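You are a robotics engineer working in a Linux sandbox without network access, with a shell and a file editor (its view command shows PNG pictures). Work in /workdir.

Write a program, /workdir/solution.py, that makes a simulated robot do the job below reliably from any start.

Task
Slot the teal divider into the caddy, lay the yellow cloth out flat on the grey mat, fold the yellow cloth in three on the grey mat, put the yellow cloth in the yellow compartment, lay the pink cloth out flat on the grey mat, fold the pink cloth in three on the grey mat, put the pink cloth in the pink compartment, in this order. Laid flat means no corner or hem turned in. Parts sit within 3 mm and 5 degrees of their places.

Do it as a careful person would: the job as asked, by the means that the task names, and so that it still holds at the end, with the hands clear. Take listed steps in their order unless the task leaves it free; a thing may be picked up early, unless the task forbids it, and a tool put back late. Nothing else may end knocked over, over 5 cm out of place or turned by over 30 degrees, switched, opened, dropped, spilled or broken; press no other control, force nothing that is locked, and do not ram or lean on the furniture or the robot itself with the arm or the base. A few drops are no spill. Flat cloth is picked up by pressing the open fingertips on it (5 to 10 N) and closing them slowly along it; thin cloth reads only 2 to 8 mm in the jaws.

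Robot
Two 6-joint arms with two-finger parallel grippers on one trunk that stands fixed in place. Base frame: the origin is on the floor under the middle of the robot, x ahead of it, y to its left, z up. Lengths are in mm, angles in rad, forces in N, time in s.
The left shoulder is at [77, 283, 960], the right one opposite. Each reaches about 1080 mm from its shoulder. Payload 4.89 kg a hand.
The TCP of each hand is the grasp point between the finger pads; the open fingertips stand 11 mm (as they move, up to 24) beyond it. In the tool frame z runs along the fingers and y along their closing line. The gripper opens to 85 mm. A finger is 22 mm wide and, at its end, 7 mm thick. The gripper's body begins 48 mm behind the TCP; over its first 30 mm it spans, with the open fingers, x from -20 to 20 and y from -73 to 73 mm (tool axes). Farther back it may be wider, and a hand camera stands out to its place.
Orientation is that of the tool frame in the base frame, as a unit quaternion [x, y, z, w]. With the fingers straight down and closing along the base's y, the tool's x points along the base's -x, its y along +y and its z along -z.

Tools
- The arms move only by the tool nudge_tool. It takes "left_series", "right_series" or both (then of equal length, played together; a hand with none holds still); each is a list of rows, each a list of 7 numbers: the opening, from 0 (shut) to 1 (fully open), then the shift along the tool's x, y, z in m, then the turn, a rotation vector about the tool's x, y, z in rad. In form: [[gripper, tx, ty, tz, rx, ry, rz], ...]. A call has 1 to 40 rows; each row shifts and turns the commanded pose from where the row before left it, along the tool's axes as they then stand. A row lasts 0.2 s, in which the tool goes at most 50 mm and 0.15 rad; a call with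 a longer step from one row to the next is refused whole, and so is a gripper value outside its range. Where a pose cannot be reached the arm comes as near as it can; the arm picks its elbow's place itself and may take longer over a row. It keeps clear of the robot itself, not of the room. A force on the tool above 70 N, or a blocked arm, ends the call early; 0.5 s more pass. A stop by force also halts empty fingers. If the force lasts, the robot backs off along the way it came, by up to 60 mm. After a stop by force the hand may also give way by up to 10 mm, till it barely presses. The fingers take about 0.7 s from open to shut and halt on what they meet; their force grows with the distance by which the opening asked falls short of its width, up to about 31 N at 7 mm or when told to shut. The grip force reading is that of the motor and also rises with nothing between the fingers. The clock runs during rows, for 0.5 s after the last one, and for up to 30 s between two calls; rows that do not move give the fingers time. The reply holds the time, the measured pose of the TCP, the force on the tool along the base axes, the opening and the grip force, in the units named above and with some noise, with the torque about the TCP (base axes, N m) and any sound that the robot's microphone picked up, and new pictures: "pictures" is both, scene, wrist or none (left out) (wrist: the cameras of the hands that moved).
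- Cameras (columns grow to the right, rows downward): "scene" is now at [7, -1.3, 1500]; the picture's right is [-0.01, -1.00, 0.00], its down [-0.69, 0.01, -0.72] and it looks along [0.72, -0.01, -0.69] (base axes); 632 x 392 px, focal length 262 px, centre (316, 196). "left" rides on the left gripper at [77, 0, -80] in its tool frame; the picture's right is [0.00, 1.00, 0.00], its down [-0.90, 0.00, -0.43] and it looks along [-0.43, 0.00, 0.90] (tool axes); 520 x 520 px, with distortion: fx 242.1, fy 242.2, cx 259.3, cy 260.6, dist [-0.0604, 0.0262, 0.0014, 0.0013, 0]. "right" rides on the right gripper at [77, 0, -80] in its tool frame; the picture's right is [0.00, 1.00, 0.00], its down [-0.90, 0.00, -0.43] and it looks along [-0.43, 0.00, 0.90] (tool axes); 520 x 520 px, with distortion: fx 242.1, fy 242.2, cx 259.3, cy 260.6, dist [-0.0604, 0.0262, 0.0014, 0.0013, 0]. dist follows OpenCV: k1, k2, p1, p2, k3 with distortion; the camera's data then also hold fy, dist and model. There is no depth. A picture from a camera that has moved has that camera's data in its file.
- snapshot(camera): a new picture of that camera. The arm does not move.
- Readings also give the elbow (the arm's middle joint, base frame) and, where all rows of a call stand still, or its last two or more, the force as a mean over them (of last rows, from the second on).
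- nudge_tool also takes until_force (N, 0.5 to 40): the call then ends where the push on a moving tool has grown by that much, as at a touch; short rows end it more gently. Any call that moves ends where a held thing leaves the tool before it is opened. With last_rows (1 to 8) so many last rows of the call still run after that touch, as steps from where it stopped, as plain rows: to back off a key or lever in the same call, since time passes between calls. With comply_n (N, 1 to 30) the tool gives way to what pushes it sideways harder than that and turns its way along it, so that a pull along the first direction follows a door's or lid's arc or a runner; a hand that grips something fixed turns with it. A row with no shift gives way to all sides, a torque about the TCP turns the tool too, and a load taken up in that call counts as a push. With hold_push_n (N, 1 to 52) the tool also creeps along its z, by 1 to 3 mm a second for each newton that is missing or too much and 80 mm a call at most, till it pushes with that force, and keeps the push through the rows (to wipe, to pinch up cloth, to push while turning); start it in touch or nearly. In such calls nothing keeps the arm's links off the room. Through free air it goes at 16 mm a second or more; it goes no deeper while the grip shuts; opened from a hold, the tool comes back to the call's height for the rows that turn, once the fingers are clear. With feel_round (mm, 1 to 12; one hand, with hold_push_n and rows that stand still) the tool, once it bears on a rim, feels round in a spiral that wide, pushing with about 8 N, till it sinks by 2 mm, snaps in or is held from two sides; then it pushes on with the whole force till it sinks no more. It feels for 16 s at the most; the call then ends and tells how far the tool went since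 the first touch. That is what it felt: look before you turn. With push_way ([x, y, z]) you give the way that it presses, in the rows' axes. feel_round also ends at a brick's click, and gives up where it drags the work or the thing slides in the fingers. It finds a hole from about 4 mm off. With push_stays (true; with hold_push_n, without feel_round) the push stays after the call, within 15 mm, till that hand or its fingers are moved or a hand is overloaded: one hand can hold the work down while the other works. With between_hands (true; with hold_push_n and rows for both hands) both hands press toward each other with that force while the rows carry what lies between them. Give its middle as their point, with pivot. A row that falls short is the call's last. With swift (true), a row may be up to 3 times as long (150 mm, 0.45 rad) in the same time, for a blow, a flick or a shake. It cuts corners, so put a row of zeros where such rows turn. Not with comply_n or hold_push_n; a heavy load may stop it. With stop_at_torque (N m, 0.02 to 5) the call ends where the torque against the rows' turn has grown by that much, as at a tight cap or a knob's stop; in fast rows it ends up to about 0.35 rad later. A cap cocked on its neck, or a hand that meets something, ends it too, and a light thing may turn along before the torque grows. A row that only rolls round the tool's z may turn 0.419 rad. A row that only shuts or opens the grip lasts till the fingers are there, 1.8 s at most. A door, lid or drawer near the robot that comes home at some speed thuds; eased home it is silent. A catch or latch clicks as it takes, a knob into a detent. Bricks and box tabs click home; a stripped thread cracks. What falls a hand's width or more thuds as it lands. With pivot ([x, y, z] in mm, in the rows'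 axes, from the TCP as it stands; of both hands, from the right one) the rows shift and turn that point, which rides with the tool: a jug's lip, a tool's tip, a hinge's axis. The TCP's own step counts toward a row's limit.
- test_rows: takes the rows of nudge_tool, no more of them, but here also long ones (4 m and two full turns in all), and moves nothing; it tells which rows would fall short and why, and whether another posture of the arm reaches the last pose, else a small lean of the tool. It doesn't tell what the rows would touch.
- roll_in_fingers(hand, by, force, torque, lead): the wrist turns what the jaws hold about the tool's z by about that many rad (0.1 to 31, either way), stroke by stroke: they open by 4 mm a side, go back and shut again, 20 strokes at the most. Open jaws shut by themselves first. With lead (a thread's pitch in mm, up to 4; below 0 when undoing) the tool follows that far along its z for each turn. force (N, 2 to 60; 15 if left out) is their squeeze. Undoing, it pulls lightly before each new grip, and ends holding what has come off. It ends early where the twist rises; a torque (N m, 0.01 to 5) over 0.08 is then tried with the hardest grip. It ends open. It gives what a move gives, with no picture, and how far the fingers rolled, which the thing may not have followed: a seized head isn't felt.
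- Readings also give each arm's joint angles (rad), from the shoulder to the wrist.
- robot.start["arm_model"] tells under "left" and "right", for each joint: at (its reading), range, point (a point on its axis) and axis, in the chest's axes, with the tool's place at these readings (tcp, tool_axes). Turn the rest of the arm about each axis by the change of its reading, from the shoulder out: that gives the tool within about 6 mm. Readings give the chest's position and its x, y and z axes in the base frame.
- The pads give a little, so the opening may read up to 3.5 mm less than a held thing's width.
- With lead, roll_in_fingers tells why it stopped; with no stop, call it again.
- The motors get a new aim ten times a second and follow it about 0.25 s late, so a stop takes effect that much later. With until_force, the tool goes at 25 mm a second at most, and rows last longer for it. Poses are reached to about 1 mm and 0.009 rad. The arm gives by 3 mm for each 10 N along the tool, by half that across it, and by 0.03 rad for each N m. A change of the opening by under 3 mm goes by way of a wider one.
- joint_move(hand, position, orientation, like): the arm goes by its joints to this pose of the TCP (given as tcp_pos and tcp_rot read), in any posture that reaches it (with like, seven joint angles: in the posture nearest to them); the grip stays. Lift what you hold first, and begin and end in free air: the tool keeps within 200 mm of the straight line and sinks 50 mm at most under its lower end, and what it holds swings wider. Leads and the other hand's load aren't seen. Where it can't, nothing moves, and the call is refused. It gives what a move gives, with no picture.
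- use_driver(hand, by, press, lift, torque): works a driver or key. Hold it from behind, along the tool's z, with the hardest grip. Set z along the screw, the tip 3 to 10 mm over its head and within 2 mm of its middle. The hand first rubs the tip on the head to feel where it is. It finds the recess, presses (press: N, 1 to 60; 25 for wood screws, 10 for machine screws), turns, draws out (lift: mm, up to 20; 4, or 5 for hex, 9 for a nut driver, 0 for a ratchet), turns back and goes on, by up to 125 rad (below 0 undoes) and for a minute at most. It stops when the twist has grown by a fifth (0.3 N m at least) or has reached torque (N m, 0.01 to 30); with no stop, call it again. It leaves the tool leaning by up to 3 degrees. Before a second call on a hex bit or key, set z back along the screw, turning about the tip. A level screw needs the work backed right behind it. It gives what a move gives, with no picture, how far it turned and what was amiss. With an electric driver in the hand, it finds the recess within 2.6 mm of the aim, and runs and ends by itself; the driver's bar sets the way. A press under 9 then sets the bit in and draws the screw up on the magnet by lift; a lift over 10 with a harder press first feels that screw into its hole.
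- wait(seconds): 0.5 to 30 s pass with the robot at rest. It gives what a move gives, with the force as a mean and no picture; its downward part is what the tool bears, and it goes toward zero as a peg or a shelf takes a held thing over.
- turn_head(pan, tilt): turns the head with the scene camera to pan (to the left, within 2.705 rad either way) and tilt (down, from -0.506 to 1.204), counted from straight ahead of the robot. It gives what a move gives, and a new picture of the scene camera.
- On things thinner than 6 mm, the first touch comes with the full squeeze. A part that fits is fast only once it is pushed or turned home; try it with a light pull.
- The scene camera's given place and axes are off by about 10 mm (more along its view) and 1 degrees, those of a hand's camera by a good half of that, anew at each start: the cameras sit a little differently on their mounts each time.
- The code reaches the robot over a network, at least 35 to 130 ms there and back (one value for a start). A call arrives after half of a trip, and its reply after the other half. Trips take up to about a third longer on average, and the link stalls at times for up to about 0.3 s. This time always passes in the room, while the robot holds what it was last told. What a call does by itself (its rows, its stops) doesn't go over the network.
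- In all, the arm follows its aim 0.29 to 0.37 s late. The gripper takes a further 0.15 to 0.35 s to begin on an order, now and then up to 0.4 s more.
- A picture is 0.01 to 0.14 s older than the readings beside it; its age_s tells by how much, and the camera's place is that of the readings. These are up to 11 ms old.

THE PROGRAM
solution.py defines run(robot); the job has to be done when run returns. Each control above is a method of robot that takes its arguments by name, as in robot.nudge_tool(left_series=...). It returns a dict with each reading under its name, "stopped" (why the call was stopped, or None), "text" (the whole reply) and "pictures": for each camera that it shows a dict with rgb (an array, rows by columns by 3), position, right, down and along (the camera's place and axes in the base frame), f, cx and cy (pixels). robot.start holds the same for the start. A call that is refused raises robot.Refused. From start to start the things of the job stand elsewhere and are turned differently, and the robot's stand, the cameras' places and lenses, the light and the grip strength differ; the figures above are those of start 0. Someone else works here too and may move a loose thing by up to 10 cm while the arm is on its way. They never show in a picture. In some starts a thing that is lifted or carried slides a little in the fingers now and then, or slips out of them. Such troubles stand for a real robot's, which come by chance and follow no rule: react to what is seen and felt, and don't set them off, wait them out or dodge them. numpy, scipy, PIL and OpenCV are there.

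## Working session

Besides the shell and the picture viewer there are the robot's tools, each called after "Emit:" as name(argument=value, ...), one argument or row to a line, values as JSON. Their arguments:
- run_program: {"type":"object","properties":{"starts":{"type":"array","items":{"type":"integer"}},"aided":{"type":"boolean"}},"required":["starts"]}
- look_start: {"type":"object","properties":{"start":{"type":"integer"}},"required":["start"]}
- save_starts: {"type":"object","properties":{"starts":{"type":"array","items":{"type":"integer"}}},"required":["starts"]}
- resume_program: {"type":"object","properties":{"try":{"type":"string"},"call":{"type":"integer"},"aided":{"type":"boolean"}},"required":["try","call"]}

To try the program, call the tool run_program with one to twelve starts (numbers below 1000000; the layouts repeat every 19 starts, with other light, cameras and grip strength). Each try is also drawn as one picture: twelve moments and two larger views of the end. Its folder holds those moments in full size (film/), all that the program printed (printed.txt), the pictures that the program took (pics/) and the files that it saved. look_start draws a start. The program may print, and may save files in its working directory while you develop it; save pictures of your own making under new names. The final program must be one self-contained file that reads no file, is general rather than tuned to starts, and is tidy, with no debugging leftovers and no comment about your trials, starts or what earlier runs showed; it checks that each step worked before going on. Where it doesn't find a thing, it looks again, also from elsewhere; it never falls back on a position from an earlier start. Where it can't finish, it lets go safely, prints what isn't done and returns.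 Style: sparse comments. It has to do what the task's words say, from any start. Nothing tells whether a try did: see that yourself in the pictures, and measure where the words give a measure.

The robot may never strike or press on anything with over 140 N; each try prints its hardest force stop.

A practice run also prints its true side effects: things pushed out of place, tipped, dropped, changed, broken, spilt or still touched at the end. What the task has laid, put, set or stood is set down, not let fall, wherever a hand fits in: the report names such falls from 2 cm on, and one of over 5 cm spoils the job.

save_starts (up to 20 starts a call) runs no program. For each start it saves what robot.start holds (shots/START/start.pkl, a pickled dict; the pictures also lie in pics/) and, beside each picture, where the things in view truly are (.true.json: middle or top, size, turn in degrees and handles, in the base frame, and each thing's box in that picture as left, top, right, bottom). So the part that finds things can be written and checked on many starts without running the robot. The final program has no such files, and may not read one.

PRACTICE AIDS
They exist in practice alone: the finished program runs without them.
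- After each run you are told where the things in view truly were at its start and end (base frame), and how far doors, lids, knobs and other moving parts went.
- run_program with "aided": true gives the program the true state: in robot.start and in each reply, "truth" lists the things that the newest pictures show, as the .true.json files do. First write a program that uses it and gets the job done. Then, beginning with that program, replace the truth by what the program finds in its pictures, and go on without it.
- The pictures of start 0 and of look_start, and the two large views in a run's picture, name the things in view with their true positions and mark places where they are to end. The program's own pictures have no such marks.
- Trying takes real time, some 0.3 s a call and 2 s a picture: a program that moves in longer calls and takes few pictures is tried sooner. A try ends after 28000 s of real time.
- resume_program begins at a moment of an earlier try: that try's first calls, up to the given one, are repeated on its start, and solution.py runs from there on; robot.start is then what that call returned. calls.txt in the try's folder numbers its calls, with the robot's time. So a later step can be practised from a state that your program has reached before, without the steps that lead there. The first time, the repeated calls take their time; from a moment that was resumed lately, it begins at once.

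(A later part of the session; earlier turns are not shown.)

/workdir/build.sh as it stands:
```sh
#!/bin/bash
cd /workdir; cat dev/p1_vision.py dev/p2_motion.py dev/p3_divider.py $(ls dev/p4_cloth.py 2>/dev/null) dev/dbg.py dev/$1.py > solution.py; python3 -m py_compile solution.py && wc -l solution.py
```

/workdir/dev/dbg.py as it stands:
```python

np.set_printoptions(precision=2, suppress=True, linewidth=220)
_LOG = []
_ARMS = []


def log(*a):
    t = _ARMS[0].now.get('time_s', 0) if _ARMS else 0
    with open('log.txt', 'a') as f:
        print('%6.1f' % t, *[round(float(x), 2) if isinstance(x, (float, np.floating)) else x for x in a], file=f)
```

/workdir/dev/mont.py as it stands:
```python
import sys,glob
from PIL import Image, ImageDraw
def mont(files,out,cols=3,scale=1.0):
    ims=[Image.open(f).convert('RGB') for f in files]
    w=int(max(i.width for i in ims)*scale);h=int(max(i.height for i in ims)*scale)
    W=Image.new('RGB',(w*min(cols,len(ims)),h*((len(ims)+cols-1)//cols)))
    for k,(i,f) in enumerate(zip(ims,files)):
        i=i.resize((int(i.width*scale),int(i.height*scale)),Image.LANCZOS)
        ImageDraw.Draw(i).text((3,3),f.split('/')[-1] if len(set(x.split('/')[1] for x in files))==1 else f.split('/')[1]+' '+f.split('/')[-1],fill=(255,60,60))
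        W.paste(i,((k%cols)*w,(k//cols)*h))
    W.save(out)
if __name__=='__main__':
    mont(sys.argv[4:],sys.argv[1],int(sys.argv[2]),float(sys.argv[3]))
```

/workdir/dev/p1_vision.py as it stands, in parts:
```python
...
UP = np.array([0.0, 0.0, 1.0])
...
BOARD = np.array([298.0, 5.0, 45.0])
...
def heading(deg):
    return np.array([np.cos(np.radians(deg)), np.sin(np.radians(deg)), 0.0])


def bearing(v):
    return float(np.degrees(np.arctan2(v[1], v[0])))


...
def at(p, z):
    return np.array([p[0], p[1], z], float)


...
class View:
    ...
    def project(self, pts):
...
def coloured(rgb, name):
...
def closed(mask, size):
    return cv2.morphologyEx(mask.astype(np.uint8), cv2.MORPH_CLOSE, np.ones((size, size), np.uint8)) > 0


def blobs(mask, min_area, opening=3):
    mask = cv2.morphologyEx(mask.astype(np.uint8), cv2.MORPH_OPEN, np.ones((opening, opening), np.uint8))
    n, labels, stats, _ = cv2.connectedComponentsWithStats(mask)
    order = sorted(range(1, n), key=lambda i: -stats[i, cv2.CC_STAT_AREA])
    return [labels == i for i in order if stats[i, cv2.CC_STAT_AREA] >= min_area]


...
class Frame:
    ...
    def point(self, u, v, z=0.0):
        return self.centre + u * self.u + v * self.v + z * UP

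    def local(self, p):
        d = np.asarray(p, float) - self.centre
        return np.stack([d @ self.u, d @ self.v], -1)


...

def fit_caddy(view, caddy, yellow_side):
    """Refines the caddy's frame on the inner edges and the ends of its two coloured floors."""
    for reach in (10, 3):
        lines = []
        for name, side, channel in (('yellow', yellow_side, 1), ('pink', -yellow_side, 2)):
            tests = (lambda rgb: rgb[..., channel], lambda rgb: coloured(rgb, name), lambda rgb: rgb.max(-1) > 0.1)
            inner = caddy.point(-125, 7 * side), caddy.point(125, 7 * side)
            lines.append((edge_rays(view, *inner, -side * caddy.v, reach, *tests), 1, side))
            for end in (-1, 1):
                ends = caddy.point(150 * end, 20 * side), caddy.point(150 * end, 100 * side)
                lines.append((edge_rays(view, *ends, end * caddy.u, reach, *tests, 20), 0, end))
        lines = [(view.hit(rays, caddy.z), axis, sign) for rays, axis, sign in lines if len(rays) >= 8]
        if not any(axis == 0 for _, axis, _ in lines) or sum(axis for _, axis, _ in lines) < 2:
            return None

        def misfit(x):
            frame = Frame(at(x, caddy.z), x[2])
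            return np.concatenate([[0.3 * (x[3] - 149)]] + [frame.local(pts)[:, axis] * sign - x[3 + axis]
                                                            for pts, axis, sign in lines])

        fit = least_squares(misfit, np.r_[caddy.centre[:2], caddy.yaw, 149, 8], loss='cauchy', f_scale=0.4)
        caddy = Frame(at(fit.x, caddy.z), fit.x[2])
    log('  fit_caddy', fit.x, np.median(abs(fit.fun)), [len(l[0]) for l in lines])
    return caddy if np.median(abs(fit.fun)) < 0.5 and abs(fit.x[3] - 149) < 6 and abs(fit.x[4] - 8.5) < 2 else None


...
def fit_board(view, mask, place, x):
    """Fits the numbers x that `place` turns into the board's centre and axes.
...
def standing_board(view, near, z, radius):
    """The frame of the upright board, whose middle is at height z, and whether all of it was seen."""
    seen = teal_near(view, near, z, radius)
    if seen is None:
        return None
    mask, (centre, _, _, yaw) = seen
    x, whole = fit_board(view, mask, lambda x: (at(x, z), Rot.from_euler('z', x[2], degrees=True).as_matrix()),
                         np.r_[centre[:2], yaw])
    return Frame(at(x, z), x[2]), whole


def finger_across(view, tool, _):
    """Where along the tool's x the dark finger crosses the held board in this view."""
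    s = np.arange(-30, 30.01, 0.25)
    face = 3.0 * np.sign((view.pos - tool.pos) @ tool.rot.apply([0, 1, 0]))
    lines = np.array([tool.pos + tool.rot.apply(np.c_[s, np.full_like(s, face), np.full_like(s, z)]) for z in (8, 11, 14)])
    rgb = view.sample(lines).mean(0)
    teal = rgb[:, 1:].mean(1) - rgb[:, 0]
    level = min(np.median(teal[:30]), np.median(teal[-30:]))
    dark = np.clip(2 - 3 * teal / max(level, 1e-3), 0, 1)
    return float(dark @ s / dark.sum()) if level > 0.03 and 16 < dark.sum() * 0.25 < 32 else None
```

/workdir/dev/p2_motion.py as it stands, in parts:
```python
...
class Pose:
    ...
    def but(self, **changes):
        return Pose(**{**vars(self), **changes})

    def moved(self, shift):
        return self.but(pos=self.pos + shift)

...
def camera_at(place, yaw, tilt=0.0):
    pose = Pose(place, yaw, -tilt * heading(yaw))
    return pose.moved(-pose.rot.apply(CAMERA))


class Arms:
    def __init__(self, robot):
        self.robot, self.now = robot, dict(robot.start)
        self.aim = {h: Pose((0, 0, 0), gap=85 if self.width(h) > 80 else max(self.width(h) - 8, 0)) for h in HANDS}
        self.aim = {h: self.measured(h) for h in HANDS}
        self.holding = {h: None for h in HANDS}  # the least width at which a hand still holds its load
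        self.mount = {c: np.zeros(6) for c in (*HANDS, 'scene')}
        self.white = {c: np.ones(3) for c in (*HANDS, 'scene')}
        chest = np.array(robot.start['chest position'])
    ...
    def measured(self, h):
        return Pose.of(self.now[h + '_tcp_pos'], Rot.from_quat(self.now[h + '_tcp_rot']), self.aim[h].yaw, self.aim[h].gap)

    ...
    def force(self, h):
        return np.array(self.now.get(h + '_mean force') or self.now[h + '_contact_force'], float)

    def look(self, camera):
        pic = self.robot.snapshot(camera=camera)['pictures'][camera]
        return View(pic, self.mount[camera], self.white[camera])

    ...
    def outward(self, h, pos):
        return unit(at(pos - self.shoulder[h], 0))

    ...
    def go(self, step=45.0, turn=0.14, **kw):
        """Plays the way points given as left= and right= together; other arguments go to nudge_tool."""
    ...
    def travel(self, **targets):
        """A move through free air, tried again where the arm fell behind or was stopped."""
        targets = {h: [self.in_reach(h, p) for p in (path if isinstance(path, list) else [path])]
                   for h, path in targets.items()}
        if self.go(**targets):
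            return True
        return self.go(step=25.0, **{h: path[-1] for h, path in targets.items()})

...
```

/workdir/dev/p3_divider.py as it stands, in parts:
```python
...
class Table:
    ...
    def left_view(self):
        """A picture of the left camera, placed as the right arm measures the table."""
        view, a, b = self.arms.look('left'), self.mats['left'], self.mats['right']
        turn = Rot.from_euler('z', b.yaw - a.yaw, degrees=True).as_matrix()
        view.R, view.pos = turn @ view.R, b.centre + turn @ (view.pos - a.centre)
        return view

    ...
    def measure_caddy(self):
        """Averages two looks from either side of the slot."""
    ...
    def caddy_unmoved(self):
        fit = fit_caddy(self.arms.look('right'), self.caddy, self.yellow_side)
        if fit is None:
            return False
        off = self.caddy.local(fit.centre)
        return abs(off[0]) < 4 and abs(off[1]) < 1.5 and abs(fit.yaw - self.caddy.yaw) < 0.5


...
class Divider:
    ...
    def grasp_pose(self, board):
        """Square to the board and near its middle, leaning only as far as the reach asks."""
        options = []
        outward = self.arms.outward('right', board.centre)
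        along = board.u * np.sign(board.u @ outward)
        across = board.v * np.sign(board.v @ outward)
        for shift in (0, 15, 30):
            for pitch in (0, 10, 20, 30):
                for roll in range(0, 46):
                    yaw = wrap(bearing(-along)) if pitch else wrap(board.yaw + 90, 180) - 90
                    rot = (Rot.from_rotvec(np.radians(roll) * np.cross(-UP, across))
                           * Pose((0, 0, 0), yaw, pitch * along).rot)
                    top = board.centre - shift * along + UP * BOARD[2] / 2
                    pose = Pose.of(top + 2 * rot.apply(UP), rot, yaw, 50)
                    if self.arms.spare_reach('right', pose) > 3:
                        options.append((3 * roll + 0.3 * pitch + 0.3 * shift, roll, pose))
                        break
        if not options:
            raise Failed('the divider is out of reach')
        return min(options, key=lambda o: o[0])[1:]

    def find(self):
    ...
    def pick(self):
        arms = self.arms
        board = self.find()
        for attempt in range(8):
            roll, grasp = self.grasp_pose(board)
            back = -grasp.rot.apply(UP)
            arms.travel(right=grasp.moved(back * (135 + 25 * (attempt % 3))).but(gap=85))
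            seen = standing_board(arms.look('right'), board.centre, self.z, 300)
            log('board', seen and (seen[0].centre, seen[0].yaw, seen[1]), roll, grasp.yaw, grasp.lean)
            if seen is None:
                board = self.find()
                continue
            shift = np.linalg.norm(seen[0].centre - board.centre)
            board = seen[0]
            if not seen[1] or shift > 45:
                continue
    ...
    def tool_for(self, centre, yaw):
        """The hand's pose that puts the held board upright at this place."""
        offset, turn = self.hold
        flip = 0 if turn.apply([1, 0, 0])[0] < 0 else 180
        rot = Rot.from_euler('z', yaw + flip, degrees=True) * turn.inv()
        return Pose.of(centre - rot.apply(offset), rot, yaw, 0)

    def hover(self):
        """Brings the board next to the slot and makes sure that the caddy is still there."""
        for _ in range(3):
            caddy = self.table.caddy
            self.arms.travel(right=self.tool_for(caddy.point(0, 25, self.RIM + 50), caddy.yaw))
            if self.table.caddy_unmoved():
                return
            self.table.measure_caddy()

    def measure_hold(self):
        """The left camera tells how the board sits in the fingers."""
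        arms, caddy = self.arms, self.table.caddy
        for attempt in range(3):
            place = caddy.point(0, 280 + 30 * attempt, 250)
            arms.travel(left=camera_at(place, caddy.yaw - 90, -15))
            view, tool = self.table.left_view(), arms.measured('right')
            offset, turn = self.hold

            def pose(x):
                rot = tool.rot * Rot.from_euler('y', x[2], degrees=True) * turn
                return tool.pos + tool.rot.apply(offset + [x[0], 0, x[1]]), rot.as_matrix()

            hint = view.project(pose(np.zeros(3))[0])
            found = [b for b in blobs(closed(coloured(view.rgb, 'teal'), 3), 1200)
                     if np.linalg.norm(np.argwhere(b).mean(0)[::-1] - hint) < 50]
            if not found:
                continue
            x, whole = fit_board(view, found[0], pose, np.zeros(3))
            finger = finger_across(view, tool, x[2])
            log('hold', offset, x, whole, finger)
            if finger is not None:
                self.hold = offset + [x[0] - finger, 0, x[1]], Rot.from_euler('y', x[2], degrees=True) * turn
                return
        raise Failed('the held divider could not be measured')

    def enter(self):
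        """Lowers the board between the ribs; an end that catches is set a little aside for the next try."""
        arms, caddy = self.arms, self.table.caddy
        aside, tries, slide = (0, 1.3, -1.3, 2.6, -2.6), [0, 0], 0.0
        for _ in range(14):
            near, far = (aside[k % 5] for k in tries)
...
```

```bash
cd /workdir; for s in 0 1 4 5 6 12; do echo == $s; grep -v calib runs/008_start$s/log.txt | cut -c1-150 | head -19; done; for s in 2 3; do grep hold runs/008_start$s/log.txt; done
```

```text
== 0
  40.3   fit_caddy [ 766.23 -350.7    -0.03  149.19    8.96] 0.11 [60, 20, 11, 47, 20, 20]
  41.9   fit_caddy [ 765.89 -351.27   -0.05  149.2     8.95] 0.11 [60, 20, 20, 53, 20, 13]
  50.5 board (array([1022.4 , -115.31,  766.67]), -68.6741546243865, True) 31 -68.87 [28.92 11.17  0.  ]
  58.6 closed 4.9 [0.02 0.01 1.48] [0.03, 0.04, 0.0]
  65.2   fit_caddy [ 765.99 -351.12   -0.06  149.04    8.96] 0.1 [60, 20, 20, 42, 15]
  67.3   fit_caddy [ 765.97 -351.32   -0.07  149.17    8.94] 0.1 [51, 15, 53, 20, 20]
  70.9   fit_caddy [ 766.15 -351.13   -0.06  149.19    8.95] 0.08 [60, 20, 20, 44, 15]
  72.2   fit_caddy [ 765.75 -351.15   -0.08  149.35    8.92] 0.11 [54, 15, 55, 20, 20]
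  74.9   fit_caddy [ 766.18 -351.16   -0.07  149.03    8.94] 0.08 [60, 20, 20, 42, 15]
  76.2   fit_caddy [ 765.63 -351.12   -0.04  148.98    8.93] 0.12 [52, 14, 54, 20, 19]
  81.0 hold [ 0.  -0.  20.5] [-14.59  -3.74  -0.4 ] False -1.23
  83.5 over [ 0.33  1.03 -2.02] 0.17 [-0.06 -0.12  0.  ]
  84.4 over [ 0.76  1.35 -1.82] -0.23 [-0.06  0.    0.  ]
  85.9    stopped: stopped in row 5 (right hand): the force on the tool changed by as much as was asked; the commanded pose now lies on the row's line
  85.9 caught [0, 0] 0.0 [ 0.46  1.35 33.88] [ 0.3 -0.8 -0.6] 0.03
  87.4 over [ 0.03  1.53 -0.12] 0.17 [-0.06 -0.12  0.  ]
  88.2 over [0.26 0.85 0.18] -0.11 [-0.06 -0.11  0.  ]
  90.0    stopped: stopped in row 6 (right hand): the force on the tool changed by as much as was asked; the commanded pose now lies on the row's line
  90.0 caught [1, 1] 0.0 [-0.04  1.05 33.78] [-0.4  0.2 -0.8] 0.1
== 1
  41.2   fit_caddy [ 666.01 -399.25   -0.2   148.59    8.9 ] 0.12 [60, 20, 14, 53, 20, 20]
  42.8   fit_caddy [ 665.77 -398.93   -0.16  148.75    8.89] 0.06 [60, 20, 20, 53, 20, 12]
  50.9 board (array([ 905.34, -159.08,  767.41]), 78.45437483463456, True) 0 -102.55 [0. 0. 0.]
  58.7 closed 4.9 [-0.13  0.02  0.01] [-0.01, 0.01, -0.01]
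  65.8   fit_caddy [ 666.1  -399.35   -0.22  148.78    8.91] 0.11 [53, 20, 18, 39, 15]
  67.2   fit_caddy [ 666.12 -399.26   -0.14  148.58    8.88] 0.09 [52, 14, 55, 20, 20]
  69.8   fit_caddy [ 666.01 -399.28   -0.2   148.67    8.9 ] 0.09 [53, 20, 18, 40, 15]
  71.0   fit_caddy [ 665.79 -399.08   -0.18  148.87    8.87] 0.08 [51, 15, 58, 20, 20]
  73.8   fit_caddy [ 665.94 -399.2    -0.2   148.66    8.9 ] 0.1 [56, 20, 19, 43, 14]
  75.2   fit_caddy [ 665.66 -399.22   -0.19  148.94    8.86] 0.08 [52, 14, 57, 20, 20]
  79.5 hold [ 0.   0.  20.5] [-10.89  -1.12  -0.28] False -1.39
  82.2 over [ 0.51  0.08 -1.43] -0.03 [-0.07 -0.    0.  ]
  83.1 over [ 0.12  0.26 -0.93] -0.07 [-0.07 -0.    0.  ]
  84.4    stopped: stopped in row 4 (right hand): the force on the tool changed by as much as was asked; the commanded pose now lies on the row's line
  84.4 caught [0, 0] 0.0 [ 0.22  0.26 34.87] [-0.6 -0.2  0. ] 0.03
  85.9 over [0.21 0.68 0.87] -0.03 [-0.07 -0.    0.  ]
  86.8 over [-0.48  0.46  0.97] -0.07 [-0.07 -0.    0.  ]
  88.5    stopped: stopped in row 5 (right hand): the force on the tool changed by as much as was asked; the commanded pose now lies on the row's line
  88.5 caught [1, 1] 0.0 [-0.28  0.56 34.67] [-0.5 -0.5  0.5] 0.12
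== 4
  41.5   fit_caddy [ 615.82 -400.72    0.07  148.79    8.72] 0.1 [60, 20, 59, 20, 20]
  43.1   fit_caddy [ 615.42 -400.58    0.02  148.87    8.68] 0.1 [60, 20, 20, 58, 20, 13]
  50.2 board (array([ 850.92, -131.23,  766.58]), 82.09494006486892, False) 0 -97.43 [0. 0. 0.]
  51.6 board None 0 -97.91 [0. 0. 0.]
  59.9 board None 0 -97.37 [0. 0. 0.]
  69.2 board (array([ 851.  , -128.88,  766.58]), 82.08465317168438, False) 0 -97.42 [0. 0. 0.]
  70.5 board None 0 -97.92 [0. 0. 0.]
  79.1 board None 0 -97.47 [0. 0. 0.]
  87.7 board (array([ 851.29, -127.04,  766.58]), 82.08994676415709, False) 0 -97.42 [0. 0. 0.]
  89.9 board None 0 -97.91 [0. 0. 0.]
== 5
  44.4   fit_caddy [ 666.27 -299.34    0.05  148.87    8.71] 0.09 [60, 20, 14, 57, 20, 19]
  45.9   fit_caddy [ 666.03 -299.35    0.09  148.93    8.69] 0.07 [60, 20, 20, 58, 20, 14]
  53.5 board (array([ 899.84, -115.35,  766.48]), -70.6922645782152, True) 0 -70.01 [0. 0. 0.]
  61.0 closed 4.6 [0.07 0.09 0.07] [0.01, 0.0, 0.02]
  66.1   fit_caddy [ 666.33 -299.24    0.02  149.      8.87] 0.07 [42, 46, 11]
== 6
  41.5   fit_caddy [ 666.61 -348.95    0.02  149.03    8.93] 0.11 [60, 20, 8, 48, 20, 20]
  43.0   fit_caddy [ 666.98 -349.15   -0.03  149.12    8.95] 0.09 [60, 20, 20, 50, 20, 13]
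  51.0 board (array([911.21, -72.44, 766.59]), -78.06456341368636, True) 0 -75.0 [0. 0. 0.]
  57.6 closed 4.8 [0.03 0.08 0.07] [0.0, 0.01, 0.0]
  62.7   fit_caddy [ 667.82 -349.51    0.02  149.      9.04] 0.05 [41, 50, 13]
== 12
  42.9   fit_caddy [ 714.99 -250.57    0.16  148.85    8.97] 0.11 [60, 20, 12, 46, 20, 20]
  44.3   fit_caddy [ 715.09 -250.61    0.17  148.75    8.96] 0.08 [60, 20, 20, 53, 20, 13]
  52.8 board (array([956.58,  85.65, 766.8 ]), -84.17562030611278, True) 21 -80.3 [16.82 31.88  0.  ]
  65.0 closed 4.8 [-0.22  0.16  3.04] [0.02, 0.03, 0.02]
  70.8   fit_caddy [ 714.54 -250.7     0.05  149.      9.02] 0.06 [33, 18, 39, 20]
  75.1 hold [14.73 -0.   32.49] [-27.78  -6.09   1.86] False None
  77.3 hold [14.73 -0.   32.49] [-24.69  -3.94   2.15] False None
  78.7 hold [14.73 -0.   32.49] [-14.44   1.21   2.21] False 0.08
  80.6 over [-0.14  0.44  1.19] -0.16 [0.13 0.19 0.  ]
  81.5 over [-0.69  0.79  1.69] -0.32 [0.13 0.19 0.  ]
  85.8    stopped: stopped in row 4 (right hand): the force on the tool changed by as much as was asked; the commanded pose now lies on the row's line
  87.4    stopped: stopped in row 5 (right hand): the force on the tool changed by as much as was asked; the commanded pose now lies on the row's line
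  87.4 down [-1.39  0.49 14.29] -0.09 [-0.23  0.02  0.  ] [0.5 0.3 0.3] [0.02, 0.01, -0.05]
  71.1 hold [-11.25  -0.    17.49] [-49.62 -29.78   0.14] False -7.71
  67.7 hold [-11.25  -0.    17.49] [139.55  81.55  -0.06] False -0.25
```

```bash
cd /workdir && for s in 0 1 2 4 5 6; do ls runs/008_start$s/pics | grep png | tr '\n' ' ' | cut -c200-; echo; done
```

```text
e.png 030_right.png 032_right.png 035_scene.png 036_scene.png 038_right.png 041_right.png 049_right.png 051_right.png 053_right.png 055_right.png 058_right.png 060_right.png 062_right.png 064_right.png 067_right.png 069_left.png 122_right.png 

e.png 030_right.png 032_right.png 035_scene.png 036_scene.png 038_right.png 041_right.png 049_right.png 051_right.png 053_right.png 055_right.png 058_right.png 060_right.png 062_right.png 064_right.png 067_right.png 069_left.png 122_right.png 

e.png 030_right.png 032_right.png 035_scene.png 036_scene.png 038_right.png 041_right.png 043_right.png 045_right.png 053_right.png 056_left.png 058_left.png 110_right.png 

e.png 030_right.png 032_right.png 035_scene.png 036_scene.png 038_right.png 041_right.png 043_scene.png 044_scene.png 046_right.png 049_scene.png 050_scene.png 052_right.png 055_right.png 057_scene.png 058_scene.png 060_right.png 063_scene.png 064_scene.png 066_right.png 069_right.png 071_scene.png 072_scene.png 

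e.png 033_right.png 035_right.png 038_scene.png 039_scene.png 041_right.png 044_right.png 052_right.png 054_left.png 056_left.png 059_left.png 

e.png 030_right.png 032_right.png 035_scene.png 036_scene.png 038_right.png 041_right.png 049_right.png 051_left.png 054_left.png 056_left.png 
```

```bash
cd /workdir && R=runs/008_start && python3 dev/mont.py v/a.png 3 0.9 ${R}4/pics/038_right.png ${R}4/pics/041_right.png ${R}6/pics/038_right.png ${R}1/pics/069_left.png ${R}6/pics/051_left.png ${R}1/pics/049_right.png
```

```text
(no output)
```

View /workdir/v/a.png

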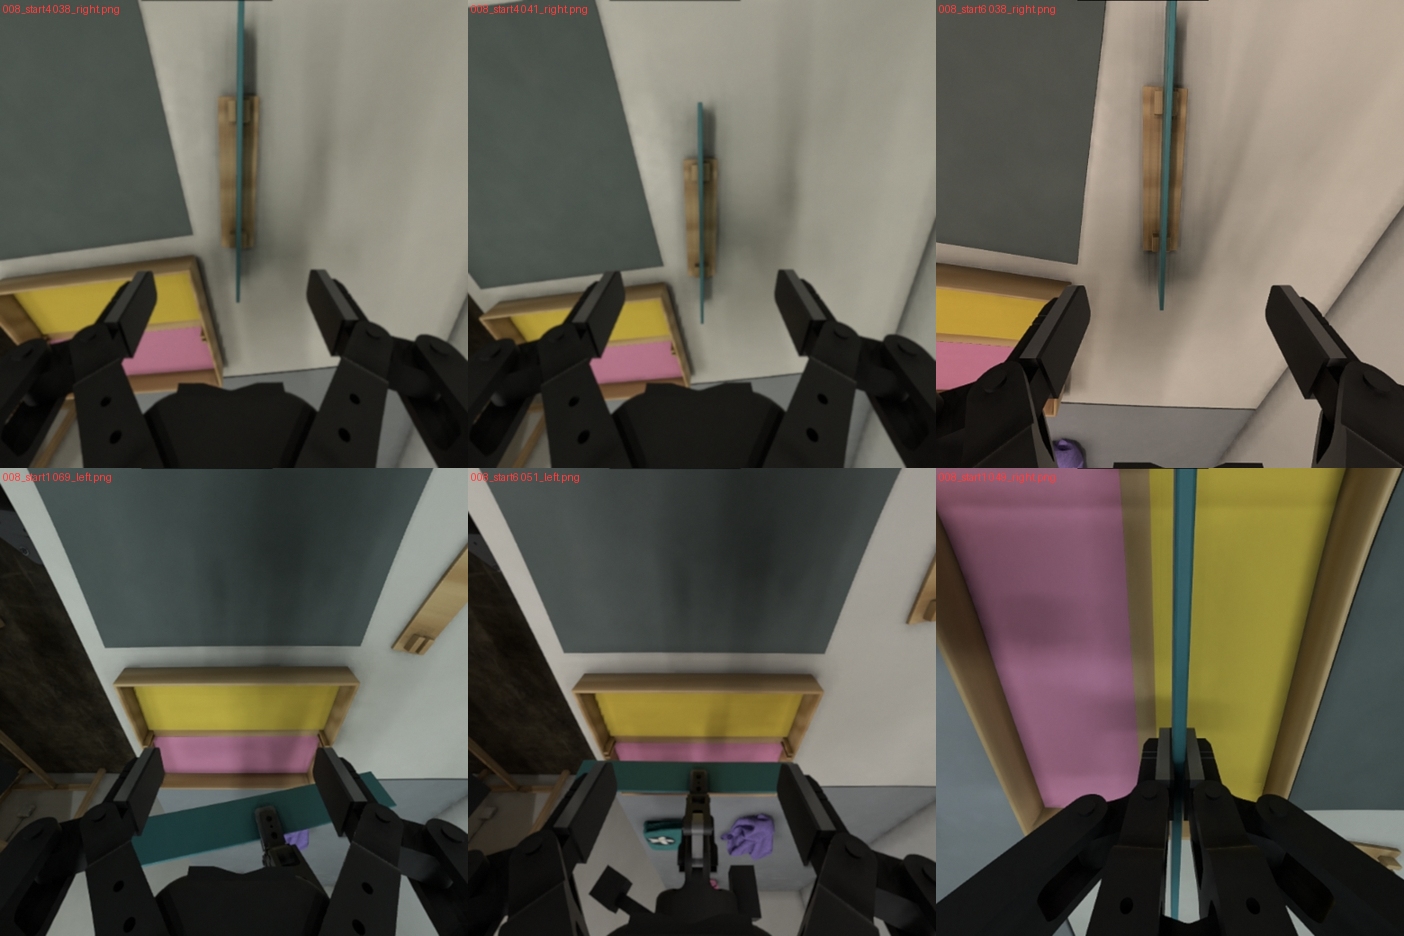

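```bash
cd /workdir && python3 - <<'EOF'
p=open('dev/p1_vision.py').read()
p=p.replace('''def fit_caddy(view, caddy, yellow_side):''','''def fit_caddy(view, caddy, yellow_side, least_ends=1):''')
p=p.replace('''        if not any(axis == 0 for _, axis, _ in lines) or sum(axis for _, axis, _ in lines) < 2:''',
'''        long_edges = sum(axis for _, axis, _ in lines)
        if long_edges < 2 or len(lines) - long_edges < least_ends:''')
p=p.replace('''np.concatenate([[0.3 * (x[3] - 149)]] + [frame.local(pts)[:, axis] * sign - x[3 + axis]
                                                            for pts, axis, sign in lines])''',
'''np.concatenate([[0.3 * (x[3] - 149), 0.01 * caddy.local(frame.centre)[0]]]
                                  + [frame.local(pts)[:, axis] * sign - x[3 + axis] for pts, axis, sign in lines])''')
p=p.replace("def finger_across(view, tool, _):","def finger_across(view, tool):")
open('dev/p1_vision.py','w').write(p)

p=open('dev/p2_motion.py').read()
p=p.replace('''class Arms:''','''def camera_on(target, yaw, distance, slope):
    """Looks at the target `slope` degrees from upright, with it in the clear upper half of the picture."""
    sight = np.sin(np.radians(slope)) * heading(yaw) - np.cos(np.radians(slope)) * UP
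    return camera_at(target - distance * sight, yaw, 13 - slope)


class Arms:''')
open('dev/p2_motion.py','w').write(p)

p=open('dev/p3_divider.py').read()
p=p.replace("fit = fit_caddy(self.arms.look('right'), self.caddy, self.yellow_side)","fit = fit_caddy(self.arms.look('right'), self.caddy, self.yellow_side, 0)")
a=p.index("            roll, grasp = self.grasp_pose(board)\n            back = -grasp.rot.apply(UP)\n            arms.travel"); b=p.index("            if seen is None:\n                board = self.find()")
p=p[:a]+'''            across = board.v * np.sign(board.v @ arms.outward('right', board.centre))
            arms.travel(right=camera_on(board.centre, bearing(across), 290 + 30 * (attempt % 3), 35))
            seen = standing_board(arms.look('right'), board.centre, self.z, 320)
            log('board', seen and (seen[0].centre, seen[0].yaw, seen[1]))
'''+p[b:]
p=p.replace('''            roll, grasp = self.grasp_pose(board)
            back = -grasp.rot.apply(UP)
            arms.go(right=grasp.moved(45 * back))
''','''            grasp = self.grasp_pose(board)
            back = -grasp.rot.apply(UP)
            arms.travel(right=[grasp.moved(110 * back), grasp.moved(45 * back)])
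''')
p=p.replace("options.append((3 * roll + 0.3 * pitch + 0.3 * shift, roll, pose))","options.append((3 * roll + 0.3 * pitch + 0.3 * shift, pose))").replace("return min(options, key=lambda o: o[0])[1:]","return min(options, key=lambda o: o[0])[1]")
a=p.index("    def hover(self):")
p=p[:a]+'''    def hover(self):
        """Brings the board next to the slot and makes sure that the caddy is still there."""
        for attempt in range(3):
            caddy = self.table.caddy
            self.arms.travel(right=self.tool_for(caddy.point(0, 25, self.RIM + 50), caddy.yaw))
            if attempt == 2 or self.table.caddy_unmoved():
                return
            self.table.measure_caddy()

    def seen_shift(self, tool):
        """How the left camera sees the board off its place in the tool: along x, along z, and turned."""
        offset, turn = self.hold

        def pose(x):
            rot = tool.rot * Rot.from_euler('y', x[2], degrees=True) * turn
            return tool.pos + tool.rot.apply(offset + [x[0], 0, x[1]]), rot.as_matrix()

        for attempt in range(3):
            caddy = self.table.caddy
            stand = camera_on(caddy.point(0, 0, self.RIM + 15), caddy.yaw - 90, 320 + 30 * attempt, 55 - 5 * attempt)
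            self.arms.travel(left=stand)
            view = self.table.left_view()
            corners = view.project(np.array([pose(np.zeros(3))[0] + caddy.u * u for u in (-130, 130)]))
            line = np.zeros(view.rgb.shape[:2], np.uint8)
            cv2.line(line, *map(tuple, corners.round().astype(int).tolist()), 1, 9)
            found = [b for b in blobs(closed(coloured(view.rgb, 'teal'), 3), 600) if (b & (line > 0)).sum() > 300]
            if found:
                x, whole = fit_board(view, np.any(found, 0), pose, np.zeros(3))
                log('shift', x, whole, finger_across(view, tool))
                if whole:
                    return x, finger_across(view, tool)
        return None, None

    def measure_hold(self):
        x, finger = self.seen_shift(self.arms.measured('right'))
        if x is not None:
            offset, turn = self.hold
            self.hold = offset + [x[0] - (finger or 0), 0, x[1]], Rot.from_euler('y', x[2], degrees=True) * turn

    def enter(self):
        """Lowers the board between the ribs; an end that catches is set a little aside for the next try."""
        arms, caddy = self.arms, self.table.caddy
        aside, tries, slide = (0, 1.3, -1.3, 2.6, -2.6), [0, 0], 0.0
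        for _ in range(11):
            self.measure_hold()
            near, far = (aside[k % 5] for k in tries)
            seat = self.tool_for(caddy.point(slide, (near + far) / 2, BOARD[2] / 2),
                                 caddy.yaw + np.degrees((far - near) / BOARD[0]))
            arms.go(right=[seat.moved(UP * (self.RIM + 30)), seat.moved(UP * (self.RIM + 18))], step=15)
            real, aim = arms.measured('right'), arms.aim['right']
            log('over', real.pos - aim.pos, real.yaw - aim.yaw, real.lean - aim.lean)
            want = seat
            seat = seat.but(pos=seat.pos + at(aim.pos - real.pos, 0), yaw=seat.yaw + aim.yaw - real.yaw)
            arms.go(right=seat.moved(UP * (self.RIM + 5)))
            rest = np.array(arms.now['right_ft_torque'])
            real = arms.measured('right')
            log('over', real.pos - want.pos, real.yaw - want.yaw, real.lean - want.lean)
            free = arms.go(right=seat.moved(UP * (self.RIM - 10)), step=1.6, until_force=2.5)
            if not free:
                arms.go(right=arms.aim['right'].moved(-2.5 * UP))
            twist = (arms.now['right_ft_torque'] - rest) @ caddy.v
            log('enter', free, tries, slide, arms.measured('right').pos - seat.pos, arms.force('right'), twist)
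            if free and abs(twist) < 0.1:
                return seat
            caught = [k for k, sign in enumerate((1, -1)) if sign * twist > -0.1]
            for k in caught:
                tries[k] += 1
            if len(caught) == 1 and tries[caught[0]] % 5 == 0:
                slide += 2.5 if caught == [0] else -2.5
            arms.go(right=seat.moved(UP * (self.RIM + 25)))
        return None

    def press_home(self, seat):
        """Presses the board down, and lets go if it then stands level on the caddy's floor."""
        arms = self.arms
        arms.go(right=seat.moved(-6 * UP), step=4, until_force=6)
        arms.go(right=[arms.aim['right']] * 6, hold_push_n=12)
        real = arms.measured('right')
        log('down', real.pos - seat.pos, real.yaw - seat.yaw, real.lean - seat.lean, arms.force('right'), arms.now['right_ft_torque'])
        arms.go(right=arms.aim['right'].but(pos=at(arms.aim['right'].pos, real.pos[2])))
        if not self.seated(seat):
            arms.go(right=seat.moved(UP * (self.RIM + 25)), step=15)
            return False
        arms.holding['right'] = None
        free = arms.aim['right'].but(gap=30)
        arms.go(right=free)
        arms.go(right=free.moved(70 * UP))
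        return True

    def seated(self, seat):
        x, _ = self.seen_shift(seat)
        return x is not None and abs(x[1]) < 5 and abs(x[2]) < 1.2

    def slot_in(self):
        self.table.measure_caddy()
        self.pick()
        for _ in range(3):
            self.hover()
            seat = self.enter()
            if seat is not None and self.press_home(seat):
                log('seated', self.seated(seat))
                return
            self.table.measure_caddy()
'''
open('dev/p3_divider.py','w').write(p)
EOF
./build.sh e6
```

```text
842 solution.py
```

Emit:
run_program(
  starts=[0,2,4,6,12],
)

```text
start 0: the program ran to its end; ended at 268 s after 250 calls; force stops 0; side effects: caddy divider is still touched; picture: runs/009_start0/film.png
truly, at the start (base frame, mm): caddy divider middle [1021.0, -112.0, 768.0], turned -69.0 degrees; yellow cloth middle [703.0, 300.0, 756.0]; grey mat top [760.0, -25.0, 742.0], turned -90.0 degrees; yellow compartment top [765.0, -285.0, 745.0], turned -90.0 degrees; pink cloth middle [877.0, 318.0, 757.0]; pink compartment top [765.0, -415.0, 745.0], turned -90.0 degrees; tin middle [715.0, 470.0, 749.0], turned -78.0 degrees; wash tub middle [792.0, 311.0, 757.0], turned -85.0 degrees; ring cutter middle [815.0, 470.0, 750.0], turned -90.0 degrees; pink box right front ear middle [689.0, 568.0, 741.0], turned to -0.0 degrees (shut 90.0, open 0.0); pink box right side middle [791.0, 568.0, 741.0], turned to 0.0 degrees (shut 90.0, open 0.0); cloth caddy middle [765.0, -350.0, 760.0], turned -90.0 degrees; pink box right back ear middle [893.0, 568.0, 741.0], turned to 0.0 degrees (shut 90.0, open 0.0)
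truly, at the end (base frame, mm): caddy divider middle [792.0, -291.0, 888.0], turned 0.0 degrees; grey mat top [760.0, -25.0, 742.0], turned -90.0 degrees; yellow compartment top [765.0, -285.0, 745.0], turned -90.0 degrees; pink compartment top [765.0, -415.0, 745.0], turned -90.0 degrees; cloth caddy middle [765.0, -350.0, 760.0], turned -90.0 degrees; divider rest middle [1034.0, -108.0, 749.0], turned -68.0 degrees
truly, parts that move: pink box right front ear turns from 90 (shut) to 0 (open) degrees: -0 at the start, -0 to -0 on the way, -0 at the end; pink box right side turns from 90 (shut) to 0 (open) degrees: 0 at the start, 0 to 0 on the way, 0 at the end; pink box right back ear turns from 90 (shut) to 0 (open) degrees: 0 at the start, 0 to 0 on the way, 0 at the end; pink box inner wall turns from 90 (shut) to 0 (open) degrees: -0 at the start, -0 to -0 on the way, -0 at the end; pink box wall top turns from 90 (shut) to 0 (open) degrees: -0 at the start, -0 to -0 on the way, -0 at the end; pink box front wall turns from 90 (shut) to 0 (open) degrees: -0 at the start, -0 to -0 on the way, -0 at the end

start 2: the program ran to its end; ended at 325 s after 325 calls; force stops 0; side effects: caddy divider is still touched; picture: runs/009_start2/film.png
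truly, at the start (base frame, mm): caddy divider middle [1006.0, -160.0, 768.0], turned -91.0 degrees; yellow cloth middle [709.0, 200.0, 756.0]; grey mat top [760.0, -125.0, 742.0], turned -90.0 degrees; yellow compartment top [765.0, -385.0, 745.0], turned -90.0 degrees; pink cloth middle [882.0, 183.0, 757.0]; pink compartment top [765.0, -515.0, 745.0], turned -90.0 degrees; cloth caddy middle [765.0, -450.0, 760.0], turned -90.0 degrees; wash tub middle [798.0, 194.0, 757.0], turned -96.0 degrees; tin middle [715.0, 370.0, 749.0], turned -78.0 degrees
truly, at the end (base frame, mm): caddy divider middle [805.0, -390.0, 903.0], turned 0.0 degrees; grey mat top [760.0, -125.0, 742.0], turned -90.0 degrees; yellow compartment top [765.0, -385.0, 745.0], turned -90.0 degrees; pink cloth middle [882.0, 183.0, 757.0]; pink compartment top [765.0, -515.0, 745.0], turned -90.0 degrees; cloth caddy middle [765.0, -450.0, 760.0], turned -90.0 degrees; divider rest middle [1013.0, -163.0, 749.0], turned -91.0 degrees
truly, parts that move: pink box inner wall turns from 90 (shut) to 0 (open) degrees: -0 at the start, -0 to -0 on the way, -0 at the end; pink box right front ear turns from 90 (shut) to 0 (open) degrees: -0 at the start, -0 to -0 on the way, -0 at the end; pink box wall top turns from 90 (shut) to 0 (open) degrees: -0 at the start, -0 to -0 on the way, -0 at the end; pink box front wall turns from 90 (shut) to 0 (open) degrees: -0 at the start, -0 to -0 on the way, -0 at the end; pink box right side turns from 90 (shut) to 0 (open) degrees: 0 at the start, 0 to 0 on the way, 0 at the end

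start 4: the program crashed; ended at 58 s after 46 calls; force stops 0; side effects: none; picture: runs/009_start4/film.png
truly, at the start (base frame, mm): caddy divider middle [845.0, -176.0, 768.0], turned -98.0 degrees; yellow cloth middle [555.0, 252.0, 756.0]; grey mat top [610.0, -75.0, 742.0], turned -90.0 degrees; yellow compartment top [615.0, -335.0, 745.0], turned -90.0 degrees; pink cloth middle [729.0, 261.0, 757.0]; pink compartment top [615.0, -465.0, 745.0], turned -90.0 degrees; wash tub middle [644.0, 258.0, 757.0], turned -88.0 degrees; ring cutter middle [665.0, 420.0, 750.0], turned -90.0 degrees; tin middle [565.0, 420.0, 749.0], turned -78.0 degrees; pink box right side middle [641.0, 518.0, 741.0], turned to 0.0 degrees (shut 90.0, open 0.0); pink box right back ear middle [743.0, 518.0, 741.0], turned to 0.0 degrees (shut 90.0, open 0.0); cloth caddy middle [615.0, -400.0, 760.0], turned -90.0 degrees; pink box right front ear middle [539.0, 518.0, 741.0], turned to -0.0 degrees (shut 90.0, open 0.0); pink box right lid wing middle [843.0, 529.0, 741.0], turned to 0.0 degrees (shut 90.0, open 0.0); divider rest middle [845.0, -176.0, 749.0], turned -98.0 degrees; pink box middle [641.0, 630.0, 741.0], turned -90.0 degrees
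truly, at the end (base frame, mm): caddy divider middle [845.0, -176.0, 768.0], turned -98.0 degrees; yellow cloth middle [555.0, 252.0, 756.0]; grey mat top [610.0, -75.0, 742.0], turned -90.0 degrees; yellow compartment top [615.0, -335.0, 745.0], turned -90.0 degrees; pink cloth middle [729.0, 261.0, 757.0]; pink compartment top [615.0, -465.0, 745.0], turned -90.0 degrees; divider rest middle [845.0, -176.0, 749.0], turned -98.0 degrees; tin middle [565.0, 420.0, 749.0], turned -78.0 degrees; pink box right front ear middle [539.0, 518.0, 741.0], turned to -0.0 degrees (shut 90.0, open 0.0); ring cutter middle [665.0, 420.0, 750.0], turned -90.0 degrees; pink box right side middle [641.0, 518.0, 741.0], turned to 0.0 degrees (shut 90.0, open 0.0); pink box inner wall middle [483.0, 630.0, 741.0], turned to -0.0 degrees (shut 90.0, open 0.0); pink box wall top middle [511.0, 630.0, 741.0], turned to -0.0 degrees (shut 90.0, open 0.0); cloth caddy middle [615.0, -400.0, 760.0], turned -90.0 degrees; pink box front wall middle [540.0, 630.0, 741.0], turned to -0.0 degrees (shut 90.0, open 0.0); wash tub middle [644.0, 258.0, 757.0], turned -88.0 degrees
truly, parts that move: pink box right side turns from 90 (shut) to 0 (open) degrees: 0 at the start, 0 to 0 on the way, 0 at the end; pink box right back ear turns from 90 (shut) to 0 (open) degrees: 0 at the start, 0 to 0 on the way, 0 at the end; pink box right front ear turns from 90 (shut) to 0 (open) degrees: -0 at the start, -0 to -0 on the way, -0 at the end; pink box right lid wing turns from 90 (shut) to 0 (open) degrees: 0 at the start, 0 to 0 on the way, 0 at the end; pink box inner wall turns from 90 (shut) to 0 (open) degrees: -0 at the start, -0 to -0 on the way, -0 at the end; pink box wall top turns from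 90 (shut) to 0 (open) degrees: -0 at the start, -0 to -0 on the way, -0 at the end; pink box front wall turns from 90 (shut) to 0 (open) degrees: -0 at the start, -0 to -0 on the way, -0 at the end
Traceback (most recent call last):
  File "solution.py", line 837, in run
    d.slot_in()
    ~~~~~~~~~^^
  File "solution.py", line 813, in slot_in
    self.pick()
    ~~~~~~~~~^^
  File "solution.py", line 704, in pick
    raise Failed('the divider could not be picked up')
<run_path>.Failed: the divider could not be picked up

start 6: the program ran to its end; ended at 353 s after 365 calls; force stops 0; side effects: caddy divider is still touched; picture: runs/009_start6/film.png
truly, at the start (base frame, mm): caddy divider middle [908.0, -57.0, 768.0], turned -78.0 degrees; yellow cloth middle [661.0, 314.0, 756.0]; grey mat top [660.0, -25.0, 742.0], turned -90.0 degrees; yellow compartment top [665.0, -285.0, 745.0], turned -90.0 degrees; pink cloth middle [831.0, 275.0, 757.0]; pink compartment top [665.0, -415.0, 745.0], turned -90.0 degrees; tin middle [615.0, 470.0, 749.0], turned -78.0 degrees; wash tub middle [748.0, 296.0, 757.0], turned -104.0 degrees; ring cutter middle [715.0, 470.0, 750.0], turned -90.0 degrees; cloth caddy middle [665.0, -350.0, 760.0], turned -90.0 degrees; pink box right side middle [691.0, 568.0, 741.0], turned to 0.0 degrees (shut 90.0, open 0.0); pink box right front ear middle [589.0, 568.0, 741.0], turned to -0.0 degrees (shut 90.0, open 0.0); pink box right back ear middle [793.0, 568.0, 741.0], turned to 0.0 degrees (shut 90.0, open 0.0)
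truly, at the end (base frame, mm): caddy divider middle [703.0, -290.0, 892.0], turned 0.0 degrees; yellow cloth middle [661.0, 314.0, 756.0]; grey mat top [660.0, -25.0, 742.0], turned -90.0 degrees; yellow compartment top [665.0, -285.0, 745.0], turned -90.0 degrees; pink cloth middle [831.0, 275.0, 757.0]; pink compartment top [664.0, -415.0, 745.0], turned -90.0 degrees; cloth caddy middle [664.0, -350.0, 760.0], turned -90.0 degrees; divider rest middle [908.0, -58.0, 749.0], turned -78.0 degrees
truly, parts that move: pink box right side turns from 90 (shut) to 0 (open) degrees: 0 at the start, 0 to 0 on the way, 0 at the end; pink box right front ear turns from 90 (shut) to 0 (open) degrees: -0 at the start, -0 to -0 on the way, -0 at the end; pink box right back ear turns from 90 (shut) to 0 (open) degrees: 0 at the start, 0 to 0 on the way, 0 at the end; pink box inner wall turns from 90 (shut) to 0 (open) degrees: -0 at the start, -0 to -0 on the way, -0 at the end; pink box wall top turns from 90 (shut) to 0 (open) degrees: -0 at the start, -0 to -0 on the way, -0 at the end; pink box front wall turns from 90 (shut) to 0 (open) degrees: -0 at the start, -0 to -0 on the way, -0 at the end

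start 12: the program ran to its end; ended at 402 s after 416 calls; force stops 0; side effects: caddy divider is still touched; picture: runs/009_start12/film.png
truly, at the start (base frame, mm): caddy divider middle [958.0, 84.0, 768.0], turned -84.0 degrees; yellow cloth middle [685.0, 377.0, 756.0]; grey mat top [710.0, 75.0, 742.0], turned -90.0 degrees; yellow compartment top [715.0, -185.0, 745.0], turned -90.0 degrees; pink cloth middle [859.0, 370.0, 757.0]; pink compartment top [715.0, -315.0, 745.0], turned -90.0 degrees; cloth caddy middle [715.0, -250.0, 760.0], turned -90.0 degrees; wash tub middle [774.0, 375.0, 757.0], turned -93.0 degrees; tin middle [665.0, 570.0, 749.0], turned -78.0 degrees; ring cutter middle [765.0, 570.0, 750.0], turned -90.0 degrees; pink box right front ear middle [639.0, 668.0, 741.0], turned to -0.0 degrees (shut 90.0, open 0.0)
truly, at the end (base frame, mm): caddy divider middle [729.0, -187.0, 887.0], turned 0.0 degrees; yellow cloth middle [685.0, 377.0, 756.0]; grey mat top [710.0, 75.0, 742.0], turned -90.0 degrees; yellow compartment top [715.0, -185.0, 745.0], turned -90.0 degrees; pink cloth middle [859.0, 370.0, 757.0]; pink compartment top [715.0, -315.0, 745.0], turned -90.0 degrees; cloth caddy middle [715.0, -250.0, 760.0], turned -90.0 degrees; divider rest middle [967.0, 80.0, 749.0], turned -84.0 degrees
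truly, parts that move: pink box right front ear turns from 90 (shut) to 0 (open) degrees: -0 at the start, -0 to -0 on the way, -0 at the end
```

```bash
cd /workdir; for s in 0 2 4 6 12; do echo == $s; grep -v -e calib -e stopped runs/009_start$s/log.txt | cut -c1-130 | tail -n +3| head -16; done
```

```text
== 0
  49.4 board (array([1021.33, -111.78,  766.18]), -68.40751129035331, True)
  63.5 closed 4.8 [0.1  0.11 3.13] [0.02, 0.03, -0.02]
  68.7   fit_caddy [ 766.91 -351.17    0.06  149.      9.  ] 0.06 [41, 18, 47, 20]
  73.5 shift [ 0.67  4.25 -0.1 ] False -0.98
  75.5 shift [0.75 4.43 0.03] False -1.08
  76.6 shift [0.91 4.19 0.05] False -1.24
  78.2 over [0.24 0.8  0.52] 0.02 [-0.11 -0.    0.  ]
  79.0 over [ 0.04 -0.3  40.32] 0.02 [-0.11 -0.    0.  ]
  81.0 enter False [0, 0] 0.0 [ 0.38  0.3  39.32] [-0.8 -0.7  4.1] 0.02
  83.0 shift [-3.9   3.53  0.01] True -1.01
  84.4 over [-0.76  0.5   0.39] 0.02 [-0.12 -0.    0.  ]
  85.3 over [ 0.54  0.8  40.89] 0.02 [-0.12 -0.    0.  ]
  88.0 enter True [1, 1] 0.0 [ 0.37  0.11 25.19] [ 0.3 -0.1 -0.2] 0.0
  92.0 down [0.37 0.21 0.59] 0.05 [-0.01 -0.11  0.  ] [-2.75  0.06 10.14] [0.01, 0.08, 0.0]
  98.4   fit_caddy [ 765.75 -351.43    0.05  148.85    8.94] 0.09 [60, 20, 20, 44, 15]
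 100.5   fit_caddy [ 766.29 -351.45    0.08  148.94    8.93] 0.1 [50, 15, 55, 20, 20]
== 2
  48.8 board (array([1006.87, -159.21,  765.78]), 88.75562140326423, True)
  58.2 closed 4.8 [ 0.12 -0.01  1.  ] [-0.01, 0.03, 0.01]
  64.1   fit_caddy [ 764.36 -451.32    0.04  149.      8.98] 0.12 [31, 18, 32, 20]
  68.5 shift [-3.82 -2.34  0.05] True -5.2
  70.2 over [-0.85  0.57 -0.03] -0.06 [-0.07  0.18  0.  ]
  71.1 over [ 0.85 -0.43 40.97] -0.06 [-0.07  0.18  0.  ]
  73.6 enter False [0, 0] 0.0 [ 0.4  -0.05 37.87] [-0.4 -1.1  6.6] -0.26
  75.7 shift [-4.3   0.19 -0.07] True -5.16
  77.1 over [ 0.19  0.12 -1.26] 0.16 [ 0.   -0.05  0.  ]
  78.0 over [ 0.09 -0.78 39.04] 0.16 [ 0.   -0.05  0.  ]
  80.3 enter False [0, 1] 0.0 [-0.11 -0.96 38.14] [-0.3  0.5  2.8] -0.28
  82.2 shift [-5.35 -0.28  0.07] True -5.03
  83.6 over [-0.37 -0.68 -0.38] 0.19 [-0.07  0.05  0.  ]
  84.6 over [-0.17 -0.58 39.22] 0.19 [-0.07  0.05  0.  ]
  87.0 enter False [0, 2] 0.0 [-0.14 -0.16 38.02] [-0.7 -0.6  3.3] -0.14
  88.9 shift [-4.68 -0.09 -0.06] True -4.89
== 4
  49.2 board (array([ 844.99, -171.55,  766.18]), 82.05568605726543, False)
  50.4 board (array([ 844.78, -171.4 ,  766.18]), 82.0364747524652, False)
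  51.6 board (array([ 844.71, -171.39,  766.18]), 81.98192034599538, False)
  53.0 board (array([ 844.62, -171.37,  766.18]), 82.11189025403766, False)
  54.1 board (array([ 843.63, -180.2 ,  766.18]), 81.98859260262083, False)
  55.5 board (array([ 844.89, -171.3 ,  766.18]), 81.96088626609739, False)
  56.9 board (array([ 845.11, -171.25,  766.18]), 82.06995461535176, False)
  58.1 board (array([ 844.99, -171.38,  766.18]), 81.98316117549771, False)
== 6
  50.5 board (array([907.19, -54.22, 766.56]), -77.91422963393794, True)
  59.8 closed 4.8 [0.04 0.07 0.04] [0.0, 0.01, -0.01]
  65.0   fit_caddy [ 666.86 -349.4     0.04  149.      9.03] 0.05 [36, 16, 46, 20]
  68.9 shift [ 0.08 -1.34  0.17] False -1.22
  70.0 shift [-0.04  0.33  0.37] False -0.77
  71.2 shift [-4.84  0.72  0.3 ] True -1.47
  72.7 over [-0.77 -0.52 -0.17] 0.27 [-0.06 -0.03  0.  ]
  73.6 over [ 0.33  0.18 40.03] -0.31 [0.06 0.02 0.  ]
  76.5 enter False [0, 0] 0.0 [ 0.37 -0.54 32.63] [-0.4  0.   6.3] 0.31
  78.4 shift [-1.68 -3.   -0.03] True -1.53
  79.7 over [-0.42 -0.39  0.17] -0.06 [-0.03 -0.02  0.  ]
  80.6 over [ 0.38 -0.39 39.87] -0.06 [-0.03 -0.02  0.  ]
  83.2 enter False [1, 0] 0.0 [ 0.16 -0.88 35.67] [-1.  -0.6  6.9] 0.4
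  85.1 shift [-1.72 -0.   -0.  ] False -1.17
  86.3 shift [-1.43  0.87 -0.01] False -1.04
  87.5 shift [3.19 2.79 0.19] True -1.26
== 12
  53.4 board (array([956.17,  85.09, 767.27]), -84.27133388108497, True)
  63.9 closed 5.1 [-0.05  0.06  2.01] [-0.02, 0.08, 0.01]
  69.7   fit_caddy [ 713.99 -251.04   -0.13  149.      9.04] 0.1 [33, 18, 36, 20]
  73.5 shift [0.68 2.31 0.12] False None
  74.6 shift [0.46 3.01 0.45] False 1.82
  75.8 shift [ 3.64 -2.99  0.56] False 1.79
  77.4 over [-0.73  1.68  2.26] -0.13 [-0.13  0.03  0.  ]
  78.3 over [ 0.47 -0.12 42.06] -0.01 [-0.13  0.    0.  ]
  80.9 enter False [0, 0] 0.0 [-0.36  1.16 36.66] [-0.2  0.6  5. ] 0.07
  82.9 shift [-3.36 -0.89  0.26] False -1.72
  84.2 shift [0.53 2.5  0.16] False None
  85.5 shift [0.44 3.18 0.34] False 0.85
  86.9 over [0.27 0.18 0.26] -0.01 [-0.13  0.    0.  ]
  87.8 over [-0.83  0.18 40.56] -0.01 [-0.13  0.    0.  ]
  90.4 enter False [1, 1] 0.0 [-0.36  0.86 36.86] [-0.9  0.9  6.7] 0.05
  92.6 shift [1.18 1.3  0.17] False -1.37
```

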